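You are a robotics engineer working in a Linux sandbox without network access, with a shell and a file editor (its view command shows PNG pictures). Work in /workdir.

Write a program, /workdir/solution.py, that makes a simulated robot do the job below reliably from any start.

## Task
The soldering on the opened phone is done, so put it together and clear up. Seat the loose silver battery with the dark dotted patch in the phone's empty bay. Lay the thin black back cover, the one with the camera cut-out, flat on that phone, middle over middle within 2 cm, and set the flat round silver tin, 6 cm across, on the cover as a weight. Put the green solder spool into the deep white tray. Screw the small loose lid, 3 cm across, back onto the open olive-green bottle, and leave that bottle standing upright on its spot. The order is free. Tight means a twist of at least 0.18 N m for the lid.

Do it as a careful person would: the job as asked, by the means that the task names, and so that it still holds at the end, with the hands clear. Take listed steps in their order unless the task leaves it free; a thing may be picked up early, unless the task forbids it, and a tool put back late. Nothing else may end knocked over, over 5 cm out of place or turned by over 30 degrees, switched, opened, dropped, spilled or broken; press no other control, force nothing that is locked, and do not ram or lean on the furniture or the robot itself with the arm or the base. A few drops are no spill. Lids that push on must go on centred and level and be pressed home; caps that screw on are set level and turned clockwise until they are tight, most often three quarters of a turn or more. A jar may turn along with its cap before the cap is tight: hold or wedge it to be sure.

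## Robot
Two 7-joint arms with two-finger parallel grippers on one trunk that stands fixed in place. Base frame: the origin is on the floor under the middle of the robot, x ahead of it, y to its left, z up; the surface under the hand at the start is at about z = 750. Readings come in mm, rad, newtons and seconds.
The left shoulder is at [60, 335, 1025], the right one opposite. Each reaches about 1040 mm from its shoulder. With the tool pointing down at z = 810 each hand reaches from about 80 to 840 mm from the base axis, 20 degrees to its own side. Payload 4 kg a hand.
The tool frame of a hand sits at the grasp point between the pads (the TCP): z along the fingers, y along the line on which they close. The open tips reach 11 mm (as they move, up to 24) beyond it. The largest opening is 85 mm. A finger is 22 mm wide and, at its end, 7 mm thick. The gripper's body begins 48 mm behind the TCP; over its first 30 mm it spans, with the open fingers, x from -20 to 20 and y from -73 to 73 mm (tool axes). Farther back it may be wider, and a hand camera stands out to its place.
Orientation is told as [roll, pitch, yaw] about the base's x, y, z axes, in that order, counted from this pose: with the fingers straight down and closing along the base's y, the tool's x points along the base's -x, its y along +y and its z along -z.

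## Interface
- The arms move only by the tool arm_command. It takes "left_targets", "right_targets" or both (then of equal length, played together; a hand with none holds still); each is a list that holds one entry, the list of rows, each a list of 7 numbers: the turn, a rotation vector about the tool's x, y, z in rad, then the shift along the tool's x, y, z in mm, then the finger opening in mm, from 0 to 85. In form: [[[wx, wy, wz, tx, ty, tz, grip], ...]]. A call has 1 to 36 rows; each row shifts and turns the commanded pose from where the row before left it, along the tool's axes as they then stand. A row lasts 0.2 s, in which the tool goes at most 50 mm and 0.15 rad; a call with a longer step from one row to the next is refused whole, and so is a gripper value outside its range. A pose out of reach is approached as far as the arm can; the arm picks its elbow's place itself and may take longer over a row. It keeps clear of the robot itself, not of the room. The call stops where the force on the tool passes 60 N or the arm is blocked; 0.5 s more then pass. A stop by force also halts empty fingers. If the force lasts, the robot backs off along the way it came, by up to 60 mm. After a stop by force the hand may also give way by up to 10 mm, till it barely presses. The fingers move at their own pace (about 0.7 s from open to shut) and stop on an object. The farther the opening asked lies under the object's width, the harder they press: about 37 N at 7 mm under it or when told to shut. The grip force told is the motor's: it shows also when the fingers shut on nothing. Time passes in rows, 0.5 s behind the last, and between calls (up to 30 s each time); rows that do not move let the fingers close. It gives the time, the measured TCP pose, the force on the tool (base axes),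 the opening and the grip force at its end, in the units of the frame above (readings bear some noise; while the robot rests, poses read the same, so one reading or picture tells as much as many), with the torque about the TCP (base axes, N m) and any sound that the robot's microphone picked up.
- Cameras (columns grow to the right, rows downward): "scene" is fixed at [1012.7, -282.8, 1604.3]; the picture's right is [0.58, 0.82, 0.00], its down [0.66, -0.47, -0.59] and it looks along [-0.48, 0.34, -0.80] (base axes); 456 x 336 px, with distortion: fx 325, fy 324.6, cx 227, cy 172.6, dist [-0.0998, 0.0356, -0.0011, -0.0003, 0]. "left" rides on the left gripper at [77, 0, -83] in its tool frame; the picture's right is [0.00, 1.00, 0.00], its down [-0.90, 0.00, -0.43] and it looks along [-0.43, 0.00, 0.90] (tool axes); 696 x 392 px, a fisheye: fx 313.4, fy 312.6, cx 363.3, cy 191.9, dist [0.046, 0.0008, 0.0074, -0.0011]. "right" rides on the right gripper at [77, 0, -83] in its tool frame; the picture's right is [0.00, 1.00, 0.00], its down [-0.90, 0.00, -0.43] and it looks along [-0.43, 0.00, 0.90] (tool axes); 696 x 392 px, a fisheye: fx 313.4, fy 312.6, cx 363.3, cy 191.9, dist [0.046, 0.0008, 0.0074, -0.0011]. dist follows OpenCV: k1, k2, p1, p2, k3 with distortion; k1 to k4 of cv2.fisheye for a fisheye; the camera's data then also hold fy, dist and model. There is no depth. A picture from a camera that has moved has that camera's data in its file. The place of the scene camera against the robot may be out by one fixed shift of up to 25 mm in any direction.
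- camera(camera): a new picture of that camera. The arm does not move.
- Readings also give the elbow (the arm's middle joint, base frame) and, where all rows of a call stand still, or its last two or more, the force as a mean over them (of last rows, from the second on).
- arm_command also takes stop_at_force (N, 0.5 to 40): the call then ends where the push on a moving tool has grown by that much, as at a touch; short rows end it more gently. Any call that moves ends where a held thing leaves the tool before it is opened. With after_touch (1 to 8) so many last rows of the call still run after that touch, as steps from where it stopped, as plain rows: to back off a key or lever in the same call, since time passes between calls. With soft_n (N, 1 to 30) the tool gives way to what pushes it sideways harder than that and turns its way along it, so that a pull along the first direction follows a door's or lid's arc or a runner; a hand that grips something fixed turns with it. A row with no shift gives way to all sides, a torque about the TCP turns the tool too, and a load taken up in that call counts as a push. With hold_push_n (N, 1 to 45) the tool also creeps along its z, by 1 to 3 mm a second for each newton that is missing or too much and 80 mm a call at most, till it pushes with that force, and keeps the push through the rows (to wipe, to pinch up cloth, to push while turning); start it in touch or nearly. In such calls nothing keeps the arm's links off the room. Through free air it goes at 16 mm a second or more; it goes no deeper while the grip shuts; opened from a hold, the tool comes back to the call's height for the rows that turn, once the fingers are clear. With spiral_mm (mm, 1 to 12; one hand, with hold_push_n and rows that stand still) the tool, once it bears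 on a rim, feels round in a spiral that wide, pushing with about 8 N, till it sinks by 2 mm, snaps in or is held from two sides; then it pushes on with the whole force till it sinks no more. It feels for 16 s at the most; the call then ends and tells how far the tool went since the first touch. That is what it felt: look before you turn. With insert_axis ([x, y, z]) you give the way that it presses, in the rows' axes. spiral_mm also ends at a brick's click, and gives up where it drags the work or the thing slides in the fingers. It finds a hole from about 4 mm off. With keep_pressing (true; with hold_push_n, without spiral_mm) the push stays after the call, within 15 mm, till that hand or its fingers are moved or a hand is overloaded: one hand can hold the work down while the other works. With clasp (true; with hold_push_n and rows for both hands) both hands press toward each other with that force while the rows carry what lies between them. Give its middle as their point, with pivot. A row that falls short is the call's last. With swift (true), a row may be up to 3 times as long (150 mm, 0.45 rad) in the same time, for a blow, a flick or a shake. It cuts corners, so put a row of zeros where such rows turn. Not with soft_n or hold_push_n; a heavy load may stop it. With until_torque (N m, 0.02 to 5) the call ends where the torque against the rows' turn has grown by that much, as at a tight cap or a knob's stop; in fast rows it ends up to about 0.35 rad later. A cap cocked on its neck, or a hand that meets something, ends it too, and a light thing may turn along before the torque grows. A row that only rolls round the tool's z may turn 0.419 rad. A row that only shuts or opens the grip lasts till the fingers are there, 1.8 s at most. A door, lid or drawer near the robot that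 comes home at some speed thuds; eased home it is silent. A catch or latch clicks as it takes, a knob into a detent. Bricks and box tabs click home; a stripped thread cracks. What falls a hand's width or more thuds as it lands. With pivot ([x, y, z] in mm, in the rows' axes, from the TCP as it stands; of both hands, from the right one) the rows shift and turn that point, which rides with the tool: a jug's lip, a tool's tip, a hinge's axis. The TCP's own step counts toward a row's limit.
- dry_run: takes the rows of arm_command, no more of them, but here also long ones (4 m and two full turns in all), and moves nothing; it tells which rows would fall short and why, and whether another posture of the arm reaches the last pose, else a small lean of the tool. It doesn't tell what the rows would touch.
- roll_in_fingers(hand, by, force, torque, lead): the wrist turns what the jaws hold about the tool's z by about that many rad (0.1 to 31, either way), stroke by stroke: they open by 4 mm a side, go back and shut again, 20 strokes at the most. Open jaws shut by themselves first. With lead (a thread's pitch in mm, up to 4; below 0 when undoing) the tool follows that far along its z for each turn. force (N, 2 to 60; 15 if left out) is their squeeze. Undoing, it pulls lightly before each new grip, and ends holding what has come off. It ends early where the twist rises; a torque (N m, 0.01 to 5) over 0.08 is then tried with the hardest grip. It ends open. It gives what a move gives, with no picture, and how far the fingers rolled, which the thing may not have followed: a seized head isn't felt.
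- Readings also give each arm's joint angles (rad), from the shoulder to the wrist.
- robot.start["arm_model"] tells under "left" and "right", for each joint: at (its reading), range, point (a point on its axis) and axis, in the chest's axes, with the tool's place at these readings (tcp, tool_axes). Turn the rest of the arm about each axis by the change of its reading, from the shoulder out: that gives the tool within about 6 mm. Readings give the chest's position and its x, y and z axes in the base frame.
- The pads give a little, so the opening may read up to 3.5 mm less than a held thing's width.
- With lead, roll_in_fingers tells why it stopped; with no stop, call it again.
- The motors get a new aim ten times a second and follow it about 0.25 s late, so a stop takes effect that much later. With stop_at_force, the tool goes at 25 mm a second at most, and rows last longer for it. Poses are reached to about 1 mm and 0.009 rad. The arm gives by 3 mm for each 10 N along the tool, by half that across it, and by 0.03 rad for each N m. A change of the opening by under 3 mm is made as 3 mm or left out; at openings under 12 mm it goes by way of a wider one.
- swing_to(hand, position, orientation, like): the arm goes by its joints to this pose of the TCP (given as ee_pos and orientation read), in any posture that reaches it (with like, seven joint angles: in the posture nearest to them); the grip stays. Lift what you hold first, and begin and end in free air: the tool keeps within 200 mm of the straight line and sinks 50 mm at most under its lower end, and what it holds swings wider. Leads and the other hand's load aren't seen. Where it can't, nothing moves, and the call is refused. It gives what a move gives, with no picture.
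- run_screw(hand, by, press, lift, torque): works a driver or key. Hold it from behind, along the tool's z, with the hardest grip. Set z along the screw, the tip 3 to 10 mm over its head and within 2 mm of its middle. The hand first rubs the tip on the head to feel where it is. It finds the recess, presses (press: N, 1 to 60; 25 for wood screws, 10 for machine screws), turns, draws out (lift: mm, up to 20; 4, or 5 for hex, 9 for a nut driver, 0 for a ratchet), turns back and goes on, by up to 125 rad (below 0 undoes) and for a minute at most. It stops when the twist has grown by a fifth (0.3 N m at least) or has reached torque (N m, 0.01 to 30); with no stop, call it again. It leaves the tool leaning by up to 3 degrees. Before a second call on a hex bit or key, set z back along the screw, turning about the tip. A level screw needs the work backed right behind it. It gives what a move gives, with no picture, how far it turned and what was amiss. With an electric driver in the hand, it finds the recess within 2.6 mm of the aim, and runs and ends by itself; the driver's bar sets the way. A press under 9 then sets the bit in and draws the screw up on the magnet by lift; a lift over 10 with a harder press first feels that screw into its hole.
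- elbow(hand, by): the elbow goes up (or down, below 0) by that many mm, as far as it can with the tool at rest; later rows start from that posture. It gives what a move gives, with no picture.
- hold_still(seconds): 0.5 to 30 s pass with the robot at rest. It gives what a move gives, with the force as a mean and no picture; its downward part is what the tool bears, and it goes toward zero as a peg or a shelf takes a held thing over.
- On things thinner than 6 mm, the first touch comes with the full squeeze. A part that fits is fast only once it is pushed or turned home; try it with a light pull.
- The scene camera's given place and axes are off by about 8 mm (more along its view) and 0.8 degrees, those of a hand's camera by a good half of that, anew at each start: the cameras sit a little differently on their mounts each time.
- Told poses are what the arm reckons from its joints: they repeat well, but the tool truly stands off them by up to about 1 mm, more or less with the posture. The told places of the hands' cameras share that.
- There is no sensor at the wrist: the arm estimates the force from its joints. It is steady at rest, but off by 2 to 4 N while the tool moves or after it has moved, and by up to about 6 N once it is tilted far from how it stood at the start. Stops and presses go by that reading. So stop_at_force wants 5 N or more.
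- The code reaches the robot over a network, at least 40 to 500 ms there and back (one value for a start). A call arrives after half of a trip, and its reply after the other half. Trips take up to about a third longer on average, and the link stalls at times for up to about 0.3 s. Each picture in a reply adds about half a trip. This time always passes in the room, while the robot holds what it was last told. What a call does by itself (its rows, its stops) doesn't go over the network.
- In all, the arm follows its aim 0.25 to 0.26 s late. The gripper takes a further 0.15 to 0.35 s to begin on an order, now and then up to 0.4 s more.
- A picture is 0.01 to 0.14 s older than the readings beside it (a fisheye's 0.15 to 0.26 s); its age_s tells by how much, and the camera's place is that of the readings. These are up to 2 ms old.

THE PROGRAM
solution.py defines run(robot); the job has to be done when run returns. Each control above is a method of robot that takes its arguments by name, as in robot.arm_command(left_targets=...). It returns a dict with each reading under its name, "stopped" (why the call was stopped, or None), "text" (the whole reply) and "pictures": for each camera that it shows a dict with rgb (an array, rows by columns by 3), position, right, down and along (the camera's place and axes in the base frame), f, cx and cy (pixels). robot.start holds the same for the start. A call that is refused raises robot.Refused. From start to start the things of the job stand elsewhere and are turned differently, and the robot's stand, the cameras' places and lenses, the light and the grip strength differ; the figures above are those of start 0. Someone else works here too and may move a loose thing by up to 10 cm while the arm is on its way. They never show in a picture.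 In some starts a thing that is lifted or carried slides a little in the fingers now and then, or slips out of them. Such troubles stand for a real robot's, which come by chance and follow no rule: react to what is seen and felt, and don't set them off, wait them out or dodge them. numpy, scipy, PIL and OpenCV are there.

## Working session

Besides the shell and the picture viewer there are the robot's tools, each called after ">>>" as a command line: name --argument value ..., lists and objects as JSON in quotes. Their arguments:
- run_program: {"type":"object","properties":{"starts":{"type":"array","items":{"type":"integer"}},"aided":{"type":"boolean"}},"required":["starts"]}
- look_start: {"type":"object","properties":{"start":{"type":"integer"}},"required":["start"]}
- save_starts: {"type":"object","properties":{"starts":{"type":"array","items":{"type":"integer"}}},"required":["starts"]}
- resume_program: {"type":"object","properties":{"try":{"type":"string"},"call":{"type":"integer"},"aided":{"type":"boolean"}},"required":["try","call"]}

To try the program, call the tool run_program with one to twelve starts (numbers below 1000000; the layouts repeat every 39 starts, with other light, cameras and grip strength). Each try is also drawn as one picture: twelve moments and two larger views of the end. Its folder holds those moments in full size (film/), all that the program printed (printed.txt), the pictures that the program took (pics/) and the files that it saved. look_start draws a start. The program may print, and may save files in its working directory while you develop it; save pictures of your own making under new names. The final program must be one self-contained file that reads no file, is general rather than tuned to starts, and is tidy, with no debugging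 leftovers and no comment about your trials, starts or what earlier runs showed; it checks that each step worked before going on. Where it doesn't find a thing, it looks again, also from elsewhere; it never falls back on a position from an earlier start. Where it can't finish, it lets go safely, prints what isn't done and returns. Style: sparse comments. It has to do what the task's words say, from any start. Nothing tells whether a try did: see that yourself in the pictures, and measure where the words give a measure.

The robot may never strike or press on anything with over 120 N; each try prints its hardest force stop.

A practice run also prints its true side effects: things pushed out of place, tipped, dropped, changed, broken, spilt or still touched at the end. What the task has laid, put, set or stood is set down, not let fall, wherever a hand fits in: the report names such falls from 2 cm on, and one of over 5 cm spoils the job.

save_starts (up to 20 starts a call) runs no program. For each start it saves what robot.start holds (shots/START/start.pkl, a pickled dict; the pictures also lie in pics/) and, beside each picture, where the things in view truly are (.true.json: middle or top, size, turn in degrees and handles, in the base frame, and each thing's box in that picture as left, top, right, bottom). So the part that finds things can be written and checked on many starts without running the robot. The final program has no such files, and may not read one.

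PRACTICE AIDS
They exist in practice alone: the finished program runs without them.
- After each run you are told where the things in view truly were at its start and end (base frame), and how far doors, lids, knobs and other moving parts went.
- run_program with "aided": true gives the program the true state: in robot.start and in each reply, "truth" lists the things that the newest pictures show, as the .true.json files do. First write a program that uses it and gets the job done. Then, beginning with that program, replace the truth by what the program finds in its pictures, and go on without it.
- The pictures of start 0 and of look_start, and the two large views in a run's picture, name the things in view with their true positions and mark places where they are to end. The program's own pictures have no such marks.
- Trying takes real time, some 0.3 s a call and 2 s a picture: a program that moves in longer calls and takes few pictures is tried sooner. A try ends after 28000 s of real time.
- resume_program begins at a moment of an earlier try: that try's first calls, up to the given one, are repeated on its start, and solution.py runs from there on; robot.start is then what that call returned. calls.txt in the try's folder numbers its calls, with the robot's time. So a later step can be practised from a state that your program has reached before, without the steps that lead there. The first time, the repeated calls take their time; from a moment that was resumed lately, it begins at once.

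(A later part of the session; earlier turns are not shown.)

```bash
cd /workdir && cat src/a_head.py src/b_view.py src/c_find.py
```

```text
import collections
import contextlib
import itertools

import cv2
import numpy as np
from scipy.ndimage import gaussian_filter1d
from scipy.optimize import least_squares
from scipy.spatial.transform import Rotation

TABLE = 750.0
SHOULDER = {"left": np.array([60.0, 335.0, 1025.0]), "right": np.array([60.0, -335.0, 1025.0])}
WRIST = 309.5
CAMERA = np.array([77.0, 0.0, -83.0])
LEVEL = np.diag([-1.0, 1.0, -1.0])
UP = np.array([0.0, 0.0, 1.0])
STILL = [0.0] * 6
rad = np.radians


class Trouble(Exception):
    """A step did not go as planned."""


def wrap(angle):
    return (angle + np.pi) % (2 * np.pi) - np.pi


def unit(angle):
    return np.array([np.cos(angle), np.sin(angle)])


def at(xy, z):
    return np.array([xy[0], xy[1], z], float)


def apart(a, b):
    return float(np.hypot(a[0] - b[0], a[1] - b[1]))


def bearing(point, hand="left"):
    return float(np.arctan2(point[1] - SHOULDER[hand][1], point[0] - SHOULDER[hand][0]))


def frame(heading, tilt):
    """Tool axes whose camera side faces `heading` and whose fingers lean that way by `tilt`."""
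    x = at(unit(heading) * np.cos(tilt), np.sin(tilt))
    z = at(unit(heading) * np.sin(tilt), -np.cos(tilt))
    return np.column_stack([x, np.cross(z, x), z])


def tip_depth(gap, tilt=0.0):
    """How far the lowest corner of a finger lies under the TCP."""
    reach = np.interp(gap, [0, 15, 32, 50, 65, 75, 85], [24.1, 24.3, 23.5, 20.8, 17.7, 14.5, 11.0])
    return float(reach * np.cos(tilt) + 11 * np.sin(abs(tilt)))


class View:
    """A hand camera's picture; `mount` corrects its given pose (mrad, then mm, in its own axes)."""

    def __init__(self, picture, gap, mount=(0.0,) * 6, white=(1.0, 1.0, 1.0)):
        self.picture, self.gap = picture, gap
        self.focal = np.array([picture["f"], picture["fy"]])
        self.middle = np.array([picture["cx"], picture["cy"]])
        given = np.array([picture["right"], picture["down"], picture["along"]], float).T
        turn, shift = Rotation.from_rotvec(np.array(mount[:3]) / 1000).as_matrix(), np.array(mount[3:])
        self.axes = given @ turn
        self.position = np.array(picture["position"], float) + given @ shift
        self.image = np.asarray(picture["rgb"], np.float32) / np.float32(white)
        self.soft = cv2.GaussianBlur(self.image, (0, 0), 0.7)
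        self.clear = self.free_pixels(turn, shift)

    def bend(self, angle):
        k, square = self.picture["dist"], angle * angle
        return 1 + square * (k[0] + square * (k[1] + square * (k[2] + square * k[3])))

    def lens(self, local):
        off = np.hypot(local[..., 0], local[..., 1]) + 1e-9
        angle = np.minimum(np.arctan2(off, local[..., 2]), 1.4)
        return local[..., :2] * (angle * self.bend(angle) / off)[..., None] * self.focal + self.middle

    def pixels(self, points):
        return self.lens((np.asarray(points, float) - self.position) @ self.axes)

    def rays(self, pixels):
        """Unit directions in the camera's own axes."""
        flat = (pixels - self.middle) / self.focal
        angle = bent = np.linalg.norm(flat, axis=-1) + 1e-9
        for _ in range(8):
            angle = bent / self.bend(angle)
        return np.concatenate([flat * (np.sin(angle) / bent)[..., None], np.cos(angle)[..., None]], -1)

    def free_pixels(self, turn, shift):
        """Pixels that show neither the fingers nor the dark edge of the lens."""
        clear = np.zeros(self.image.shape[:2], np.uint8)
        cv2.circle(clear, tuple(int(v) for v in self.middle), 335, 1, -1)
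        clear[:3], clear[-3:] = 0, 0
        half, tip = self.gap / 2, tip_depth(self.gap)
        pad = [(half - 1.5, tip + 2), (half + 10, tip + 2), (half - 1.5, tip - 42), (half + 22, tip - 42)]
        link = [(half + 2, tip - 42), (half + 26, tip - 42), (10, -54), (72, -54)]
        to_camera = np.array([[0, 1, 0], [-0.903, 0, -0.43], [-0.43, 0, 0.903]])
        for side, (outline, depth) in itertools.product((-1, 1), ((pad, 14), (link, 21))):
            corners = np.array([(x, side * y, z) for y, z in outline for x in (-depth, depth)])
            local = ((corners - CAMERA) @ to_camera.T - shift) @ turn
            cv2.fillConvexPoly(clear, cv2.convexHull(self.lens(local).astype(np.int32)), 0)
        return clear

    def hide(self, points):
        """Leave out the pixels that a held thing with these corners covers."""
        cv2.fillConvexPoly(self.clear, cv2.convexHull(self.pixels(points).astype(np.int32)), 0)

    def sample(self, points, blur=False):
        """Colours at a grid of points, and where these are in view."""
        uv = self.pixels(points).astype(np.float32)
        colours = cv2.remap(self.soft if blur else self.image, uv, None, cv2.INTER_LINEAR, borderMode=cv2.BORDER_REPLICATE)
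        return colours, cv2.remap(self.clear, uv, None, cv2.INTER_NEAREST) > 0

    def shows(self, centre, radius):
        """The share of a level square that is in view."""
        return self.sample(grid(centre, (radius, radius), radius / 4, centre[2]))[1].mean()


def grid(centre, half, step, z, yaw=0.0):
    """Level grid of points; rows run along `yaw`, columns to the left of it."""
    along, across = (np.arange(-round(h / step), round(h / step) + 1) * step for h in half)
    xy = np.asarray(centre[:2]) + along[:, None, None] * unit(yaw) + across[None, :, None] * unit(yaw + np.pi / 2)
    return np.dstack([xy, np.full(xy.shape[:2], z)])


def calibrate(views):
    """The mount error under which the rays to matched features meet best."""
    sift, features = cv2.SIFT_create(1500, contrastThreshold=0.02), []
    points = grid((600, 60), (330, 400), 0.7, TABLE + 6)
    for view in views:
        colours, seen = view.sample(points)
        grey = colours.mean(axis=2)
        grey = np.clip(grey * 200 / np.percentile(grey[seen], 90), 0, 255).astype(np.uint8)
        near = seen & (np.linalg.norm(points - view.position, axis=2) < 460)
        keys, marks = sift.detectAndCompute(grey, cv2.erode(near.astype(np.uint8), np.ones((15, 15))))
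        if len(keys) > 10:
            places = points[0, 0] + 0.7 * np.array([(k.pt[1] - 0.25, k.pt[0] - 0.25, 0) for k in keys])
            features.append((view, places, marks, view.rays(view.pixels(places))))
    pairs = []
    for a, b in itertools.combinations(features, 2):
        good = [(m.queryIdx, m.trainIdx) for m, n in cv2.BFMatcher().knnMatch(a[2], b[2], k=2)
                if m.distance < 0.75 * n.distance and apart(a[1][m.queryIdx], b[1][m.trainIdx]) < 35]
        if len(good) >= 8:
            first, second = np.array(good).T
            pairs.append((a[0], a[3][first], b[0], b[3][second]))

    def misses(mount):
        turn, out = Rotation.from_rotvec(mount[:3] / 1000).as_matrix(), [mount / [8, 8, 8, 4, 4, 4]]
        for a, rays_a, b, rays_b in pairs:
            rays_a, rays_b = rays_a @ (a.axes @ turn).T, rays_b @ (b.axes @ turn).T
            base = b.position - a.position + (b.axes - a.axes) @ mount[3:]
            scale = np.sqrt((np.cross(base, rays_a) ** 2).sum(1) + (np.cross(base, rays_b) ** 2).sum(1))
            out.append(np.cross(rays_a, rays_b) @ base / scale * a.focal[0] / 0.4)
        return np.concatenate(out)

    mount = least_squares(misses, np.zeros(6), loss="soft_l1").x
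    return least_squares(misses, mount, loss="cauchy").x



def line(start, end):
    """Edge elements: u, v and the direction of the normal."""
    count = max(2, round(apart(start, end) / 2.5))
    normal = np.arctan2(end[1] - start[1], end[0] - start[0]) + np.pi / 2
    return np.column_stack([np.linspace(start, end, count), np.full(count, normal)])


def box(back, front, right, left, corner=2.0):
    return np.vstack([line((back + corner, v), (front - corner, v)) for v in (right, left)]
                     + [line((u, right + corner), (u, left - corner)) for u in (back, front)])


def ring(radius, u=0.0, v=0.0, count=40):
    angles = np.linspace(0, 2 * np.pi, count, endpoint=False)
    return np.column_stack([u + radius * np.cos(angles), v + radius * np.sin(angles), angles])


def patch(back, front, right, left):
    return np.array(list(itertools.product(np.linspace(back, front, 9), np.linspace(right, left, 9))))


def band(inner, outer):
    return np.vstack([ring(radius, count=20)[:, :2] for radius in np.linspace(inner, outer, 4)])


def light(colours):
    return np.median(colours.mean(axis=1))


def tint(colours):
    return np.median(np.ptp(colours, axis=1) / (colours.max(axis=1) + 0.05))


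def mottle(colours):
    return np.subtract(*np.percentile(colours.mean(axis=1), [90, 10])) / (light(colours) + 0.1)


def ramp(value, bad, good):
    return float(np.clip((value - bad) / (good - bad), 0, 1))


def like_battery(look):
    body, dots = look(patch(6, 38, -25, 25)), look(patch(-34, -6, -22, 21))
    return [ramp(light(body), 0.25, 0.42), ramp(tint(body), 0.3, 0.18), ramp(light(dots) / light(body), 0.97, 0.8)]


def like_phone(look):
    bay, board = look(patch(8, 55, -25, 25)), look(patch(-72, -32, -30, 30))
    plate, beside = look(patch(67, 74, -26, -14)), look(patch(66, 76, 14, 30))
    return [ramp(tint(bay), 0.35, 0.2), ramp(tint(board), 0.45, 0.3), ramp(mottle(board), 0.12, 0.3),
            ramp(light(plate) / light(beside), 0.95, 1.15)]


def like_cover(look):
    body = look(patch(-25, 55, -30, 30))
    label = look(patch(64, 70, -22, 20))
    return [ramp(light(body), 0.62, 0.45), ramp(tint(body), 0.35, 0.22), ramp(light(label) / light(body), 0.95, 1.12)]


def like_lid(look):
    top, rim, around = look(band(2, 10)), look(band(11.5, 13.5)), look(band(20, 24))
    change = np.median(np.linalg.norm(around - np.median(top, axis=0), axis=1))
    return [ramp(tint(top), 0.3, 0.18), ramp(tint(rim), 0.3, 0.2), ramp(mottle(top), 1.1, 0.75),
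            ramp(light(rim) / light(top), 0.6, 0.78), ramp(light(top), 0.2, 0.3), ramp(change, 0.05, 0.15)]


def like_tin(look):
    top = look(band(3, 22))
    return [ramp(light(top), 0.35, 0.55), ramp(tint(top), 0.2, 0.12), ramp(mottle(top), 0.35, 0.2)]


def like_spool(look):
    hub, top, rim = look(band(1, 5)), look(band(12, 21)), look(band(23, 25))
    green = np.percentile((rim[:, 1] - np.maximum(rim[:, 0], rim[:, 2])) / (rim[:, 1] + 0.1), 75)
    return [ramp(light(hub) / light(top), 0.85, 0.6), ramp(green, 0.0, 0.05), ramp(tint(top), 0.55, 0.4)]


def olive(colours):
    red, green, blue = colours.T
    return np.mean((green > 1.3 * blue) & (green > 0.95 * red) & (green < 1.4 * red))


def like_bottle(look):
    return [ramp(olive(look(band(19, 24), 30)), 0.1, 0.3), ramp(light(look(band(1, 8))), 0.4, 0.26)]


def like_capped(look):
    top = look(band(2, 12))
    return [ramp(olive(look(band(19, 24), 30)), 0.05, 0.2), ramp(light(top), 0.15, 0.25), ramp(olive(top), 0.4, 0.2)]


def like_tray(look):
    floor = look(patch(-80, 80, -38, 38))
    return [ramp(light(floor), 0.45, 0.65), ramp(tint(floor), 0.22, 0.13), ramp(mottle(floor), 0.6, 0.4)]


Shape = collections.namedtuple("Shape", "name top height radius period enough looks edges")
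Find = collections.namedtuple("Find", "xy yaw z score")
BATTERY = Shape("battery", TABLE + 6, 4, 55, 2 * np.pi, 0.8, like_battery,
                np.vstack([box(-44.5, 44.5, -32.5, 32.5), box(-37.6, -2, -26.2, 24)]))
PHONE = Shape("phone", TABLE + 9, 7, 88, 2 * np.pi, 0.8, like_phone,
              np.vstack([box(-79.4, 79.3, -36, 36, 8), box(65, 76, -28.3, -11.6, 1), line((-72.6, -28), (-72.6, -12))]))
COVER = Shape("cover", TABLE + 15.5, 2.5, 88, 2 * np.pi, 0.7, like_cover,
              np.vstack([box(-80.5, 80.5, -37, 37, 8), ring(14.5, -55, -19), box(62, 72, -27, 23)]))
LID = Shape("lid", TABLE + 12.5, 10.5, 16, 0, 0.86, like_lid, ring(15.8))
TIN = Shape("tin", TABLE + 14, 14, 30, 0, 0.68, like_tin, np.vstack([ring(27), ring(30)]))
SPOOL = Shape("spool", TABLE + 28, 26, 25, 0, 0.65, like_spool, np.vstack([ring(7.5), ring(25)]))
BOTTLE = Shape("bottle", TABLE + 83, 83, 26, 0, 0.6, like_bottle, ring(13))
CAPPED = Shape("bottle", TABLE + 86.5, 86.5, 26, 0, 0.6, like_capped, ring(15.8))
TRAY = Shape("tray", TABLE + 32, 32, 120, np.pi, 0.7, like_tray, box(-104, 104, -59, 59, 10))


def spread(local, xy, yaw):
    return np.asarray(xy[:2]) + local[:, :1] * unit(yaw) + local[:, 1:2] * unit(yaw + np.pi / 2)


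def raised(xy, z):
    return np.concatenate([xy, np.full(xy.shape[:-1] + (1,), z)], -1)


def merit(view, points):
    """Pixels a square millimetre: the weight of a view at these points."""
    away = view.position - points
    return view.focal[0] ** 2 * np.maximum(away[..., 2], 0) / np.linalg.norm(away, axis=-1) ** 3


def edge_field(views, points, step):
    """Edge strength and doubled edge direction on a grid, merged over the views."""
    total, weights = np.zeros(points.shape[:2] + (2,), np.float32), np.full(points.shape[:2], 1e-3, np.float32)
    for view in views:
        colours, seen = view.sample(points, blur=True)
        tone = cv2.GaussianBlur(np.sqrt(colours + 0.02), (0, 0), 0.6)
        du, dv = (cv2.Sobel(tone, -1, *order, scale=1 / (8 * step)) for order in ((0, 1), (1, 0)))
        uu, vv, uv = (du * du).sum(2), (dv * dv).sum(2), (du * dv).sum(2)
        weight = cv2.erode(seen.astype(np.uint8), np.ones((3, 3))) * merit(view, points) ** 2
        total += np.dstack([uu - vv, 2 * uv]) * (weight / (uu + vv + 0.01 ** 2))[..., None]
        weights += weight
    return total / weights[..., None], weights


def candidates(shape, views, centre, half, z, count):
    """Poses at which the shape's edges lie best on those in the pictures."""
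    step = 1.5 if shape.radius < 40 else 2.0
    reach = int(np.linalg.norm(shape.edges[:, :2], axis=1).max() / step) + 2
    points = grid(centre, np.add(half, reach * step), step, z)
    field = cv2.GaussianBlur(edge_field(views, points, step)[0], (0, 0), 0.7)
    best = turns = 0
    for yaw in np.arange(0, shape.period or 0.01, 2.2 * step / shape.radius):
        rows, columns = (np.round(spread(shape.edges, (0, 0), yaw) / step).astype(int) + reach).T
        mask = np.zeros((2 * reach + 1, 2 * reach + 1, 2), np.float32)
        np.add.at(mask, (rows, columns), unit(2 * (shape.edges[:, 2] + yaw)).T)
        match = cv2.matchTemplate(field, mask, cv2.TM_CCORR)
        best, turns = np.maximum(match, best), np.where(match > best, yaw, turns)
    peaks = np.argwhere(best >= cv2.dilate(best, np.ones((9, 9))))
    peaks = sorted(map(tuple, peaks), key=lambda peak: -best[peak])[:count]
    return [(points[row + reach, column + reach, :2], float(turns[row, column])) for row, column in peaks]


def fit(shape, views, xy, yaw, z, window=4.0):
    """Shift the shape a little onto the strongest edges next to it; a round one may swell, another turn."""
    offsets = np.arange(-window - 3, window + 3.01, 0.25)
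    turn, swell = 1 / shape.radius if shape.period else 0, 0.0
    for span in (window, 1.0):
        places, normals = spread(shape.edges, xy, yaw), unit(shape.edges[:, 2] + yaw).T
        points = raised(places[:, None] + (offsets[:, None] + swell) * normals[:, None], z)
        votes = np.zeros(points.shape[:2])
        for view in views:
            colours, seen = view.sample(points, blur=True)
            tone = gaussian_filter1d(np.sqrt(colours + 0.02), 2, axis=1, order=1)
            slope = np.linalg.norm(tone, axis=2) * 4
            weight = seen.all(axis=1) * merit(view, points[:, 0]) ** 2
            votes += weight[:, None] * (slope / (slope.max(axis=1, keepdims=True) + 0.01)) ** 2
        lever = places - xy
        third = turn * (lever[:, 0] * normals[:, 1] - lever[:, 1] * normals[:, 0]) if turn else np.full(len(lever), 0.3)
        effect, steps = np.column_stack([normals, third]), np.linspace(-span, span, 11)
        moves = np.array(sorted(itertools.product(steps, repeat=3), key=np.linalg.norm))
        index = np.clip((moves @ effect.T - offsets[0]) / 0.25, 0, len(offsets) - 1.001)
        low, each = index.astype(int), np.arange(len(places))
        move = moves[(votes[each, low] * (low + 1 - index) + votes[each, low + 1] * (index - low)).sum(1).argmax()]
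        xy, yaw, swell = xy + move[:2], yaw + move[2] * turn, 0.0 if turn else 0.3 * move[2]
    return xy, wrap(yaw)


def rating(shape, views, xy, yaw, z):
    """From 0 to 1: how well edges and colours bear the shape out at this pose."""
    half = np.abs(shape.edges[:, :2]).max(axis=0) + 5
    field, weights = edge_field(views, grid(xy, half, 1.0, z, yaw), 1.0)
    support = []
    for offset in (-1, 0, 1):
        cells = tuple(np.round(shape.edges[:, :2] + offset * unit(shape.edges[:, 2]).T + np.round(half)).astype(int).T)
        support.append((field[cells] * unit(2 * shape.edges[:, 2]).T).sum(1))
    shown = weights[cells] > 0.01
    if shown.mean() < 0.3:
        return 0.0
    verdicts = []
    for view in views:
        def look(local, drop=0.0):
            colours, seen = view.sample(raised(spread(local, xy, yaw), z - drop)[None])
            return colours[seen] if seen.mean() > 0.3 else np.full((1, 3), np.nan)
        marks = [mark for mark in shape.looks(look) if np.isfinite(mark)]
        if marks:
            verdicts.append((min(marks), merit(view, at(xy, z)) ** 2 + 1e-6))
    looks = np.average([v for v, _ in verdicts], weights=[w for _, w in verdicts]) if verdicts else 0.0
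    return float(np.max(support, axis=0)[shown].mean() * ramp(shown.mean(), 0.0, 0.6) * looks)


def locate(shape, views, centre=(690, 60), half=(420, 400), z=None, count=12):
    """The poses that the pictures allow for the shape within a rectangle, best first."""
    z, finds = z or shape.top, []
    for xy, yaw in candidates(shape, views, centre, half, z, count):
        useful = sorted(views, key=lambda view: -merit(view, at(xy, z)) * view.shows(at(xy, z), shape.radius))[:3]
        xy, yaw = fit(shape, useful, xy, yaw, z)
        finds.append(Find(xy, yaw, z, rating(shape, useful, xy, yaw, z)))
    return sorted(finds, key=lambda find: -find.score)
```

```bash
cd /workdir && cat src/d_arm.py src/dev.py mk.sh
```

```text
class Arm:
    """One arm, moved by TCP position, heading and tilt."""

    def __init__(self, robot, hand, readings):
        self.robot, self.hand, self.readings = robot, hand, readings
        self.grip = min(85.0, self.gap)
        self.aim, self.axes = self.measured()

    def read(self, name):
        return self.readings[f"{self.hand}_{name}"]

    def measured(self):
        return self.pos, Rotation.from_euler("xyz", self.read("orientation")).as_matrix() @ LEVEL

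    @property
    def pos(self):
        return np.array(self.read("ee_pos"), float)

    @property
    def gap(self):
        return float(self.read("finger_gap"))

    @property
    def tilt(self):
        return float(np.arctan2(self.axes[2, 0], -self.axes[2, 2]))

    @property
    def heading(self):
        """Counted on the branch that the last joint is on, so that no turn crosses its stop."""
        spin = self.read("joint angles")[6] * (1 if self.hand == "right" else -1)
        rough = bearing(self.pos, self.hand) + spin
        return rough + wrap(np.arctan2(self.axes[0, 1], -self.axes[1, 1]) - rough)

    def call(self, control, **arguments):
        """Rows count from the commanded pose, which gives way to the measured one after a stop or a miss."""
        self.readings.update(getattr(self.robot, control)(**arguments))
        pos, axes = self.measured()
        if self.readings["stopped"] or np.linalg.norm(pos - self.aim) > 4 or np.abs(axes - self.axes).max() > 0.025:
            self.aim, self.axes = pos, axes
        return self.readings["stopped"]

    def send(self, rows, **options):
        for first in range(0, len(rows), 36):
            part = [[float(v) for v in row] + [float(self.grip)] for row in rows[first:first + 36]]
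            for row in part:
                self.aim = self.aim + self.axes @ row[3:6]
                self.axes = self.axes @ Rotation.from_rotvec(row[:3]).as_matrix()
            stopped = self.call("arm_command", **{f"{self.hand}_targets": [part]}, **options)
            if stopped:
                return stopped
        return None

    def poses(self, points, heading, tilt, step):
        """Positions, headings and tilts through `points`, the turn spread evenly over the whole way."""
        way = np.array([self.aim, *points], float)
        start, lean = self.heading, self.tilt
        ahead = bearing(way[-1], self.hand)
        turn = 0.0 if heading is None else ahead + wrap(heading - ahead) - start
        tip = 0.0 if tilt is None else tilt - lean
        legs = np.linalg.norm(np.diff(way, axis=0), axis=1) + 1e-6
        marks = np.r_[0, np.cumsum(legs)] / legs.sum()
        for leg, begin, end in zip(legs, marks, marks[1:]):
            count = int(np.ceil(max(leg / step, np.hypot(turn, tip) * (end - begin) / 0.125)))
            for share in np.linspace(begin, end, count + 1)[1:]:
                point = np.array([np.interp(share, marks, column) for column in way.T])
                yield point, start + turn * share, lean + tip * share

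    def rows(self, points, heading=None, tilt=None, step=45.0):
        rows, here, axes = [], self.aim, self.axes
        for there, *angles in self.poses(points, heading, tilt, step):
            turned = frame(*angles)
            rows.append([*Rotation.from_matrix(axes.T @ turned).as_rotvec(), *(axes.T @ (there - here))])
            here, axes = there, turned
        return rows

    def go(self, *points, heading=None, tilt=None, grip=None, step=45.0, settle=False, **options):
        if grip is not None:
            self.grip = grip
        stopped = self.send(self.rows(points, heading, tilt, step) + [STILL] * (2 if settle else 0), **options)
        if stopped or np.linalg.norm(self.pos - points[-1]) > 25:
            raise Trouble(f"the {self.hand} arm did not get there ({stopped or 'out of reach'})")

    def swing(self, point, heading, tilt):
        """Go there by the joints, ending with the elbow straight above the arm."""
        side, ahead = 1 if self.hand == "right" else -1, bearing(point, self.hand)
        spin = wrap(heading - ahead)
        like = [side * ahead, 0.5, 0.0, 1.7, 0.0, 1.04 - tilt * np.cos(spin), side * spin]
        turn = Rotation.from_matrix(frame(heading, tilt) @ LEVEL).as_euler("xyz")
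        stopped = self.call("swing_to", hand=self.hand, position=[float(v) for v in point],
                            orientation=[float(v) for v in turn], like=[float(v) for v in like])
        if stopped:
            raise Trouble(f"the {self.hand} arm did not get there ({stopped})")

    def set_grip(self, grip):
        self.grip = grip
        self.send([STILL])

    def touch(self, xy, level, heading=None, tilt=None):
        """Sink gently to a touch that is expected with the TCP at `level`; gives the height of the touch."""
        first = None
        for _ in range(3):
            rows = self.rows([at(xy, min(level + 5, self.pos[2]))], heading, tilt, 4.0)
            rows += [[0, 0, 0, *(self.axes.T @ UP * -1.5)]] * 13
            if not self.send(rows, stop_at_force=6):
                level = self.pos[2] - 6
                continue
            if self.pos[2] < level + 3 or (first and abs(self.pos[2] - first) < 2):
                return self.pos[2]
            first = self.pos[2]
            self.go(self.pos + 4 * UP)
        raise Trouble("no firm touch was felt")


import pickle as _pk, traceback as _tb, sys as _sys
_real_run = run
_NAMES={'battery':'phone battery','phone':'opened phone','cover':'back cover','lid':'lid','tin':'alcohol pad tin','spool':'solder spool','bottle':'flux bottle','tray':'white tray'}
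_TRACE=[]
def _note(*a): _TRACE.append(' '.join(str(x) for x in a))
class Spy:
    def __init__(s,rb): s.rb=rb; s.start=rb.start; s.Refused=rb.Refused; s.log=[('start',{},rb.start)]; s.truth={}; s.t=0; s.upd(rb.start)
    def upd(s,r):
        s.t=r.get('t',s.t)
        for t in r.get('truth',[]):
            if not (t['name']=='lid' and t['centre'][2]>855): s.truth[t['name']]=t
    def __getattr__(s,n):
        f=getattr(s.rb,n)
        def g(**k):
            r=f(**k); s.log.append((n,k,r)); s.upd(r)
            fr=_sys._getframe(1); names=[]
            while fr:
                if fr.f_code.co_name not in('call','send','g','attempt','chain','run','<module>','_run_code','_run_module_as_main'): names.append(fr.f_code.co_name)
                fr=fr.f_back
                if len(names)>3: break
            if n=='camera': _note(len(s.log)-1,'  pic',names[1:3])
            else:
                h=k.get('hand') or ('left' if 'left_targets' in k else 'right')
                _note(len(s.log)-1,'t%.0f'%s.t,h[0],'<'.join(names[:3]),r[h+'_ee_pos'],'F',r[h+'_wrist_force'],'g',r[h+'_finger_gap'],'q',np.round(r[h+'_joint angles'],1).tolist() if n!='arm_command' else '',(r['stopped'] or '')[:70],r.get('fingers rolled',''),r.get('strokes',''))
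            return r
        return g
_SPY=[None]
_locate=locate
def locate(shape,views,*a,**k):
    F=_locate(shape,views,*a,**k); f=F[0]; t=_SPY[0].truth.get(_NAMES[shape.name]); e=''
    if t: c=t.get('top',t.get('centre')); e='err %s %.1f ztrue %s tilt %s'%(np.round(f.xy-c[:2],1),np.degrees(wrap(f.yaw-rad(t.get('yaw',0)))) if shape.period else 0,t.get('foot_top_z'),t.get('tilt'))
    _note('     LOC',shape.name,len(views),'%.2f'%f.score,np.round(f.xy,1),'%.1f z%.1f'%(np.degrees(f.yaw),f.z),e,'LOW' if f.score<shape.enough+.05 else '')
    return F
_Job=Job
class Job(_Job):
    def __init__(s,rb): super().__init__(rb); _SPY.append(s)
    def attempt(s,step): _note('=====',step.__name__); return super().attempt(step)
    def let_go(s): _note('!!!!! let_go',_sys.exc_info()[1]); return super().let_go()
def run(robot):
    rb=_SPY[0]=Spy(robot)
    try: _real_run(rb)
    except Exception: _tb.print_exc()
    print('t',rb.t)
    _pk.dump(rb.log,open('log.pkl','wb')); open('trace.txt','w').write('\n'.join(_TRACE))
    j=_SPY[-1]; _pk.dump((j.mount,j.white),open('cal.pkl','wb'))
cd /workdir/src; cat a_head.py b_view.py c_find.py d_arm.py e_job.py > ../final.py; if [ "$1" = final ]; then cp ../final.py ../solution.py; else cat ../final.py dev.py > ../solution.py; fi; python -c "compile(open('/workdir/solution.py').read(),'s','exec')"; wc -l ../final.py
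```

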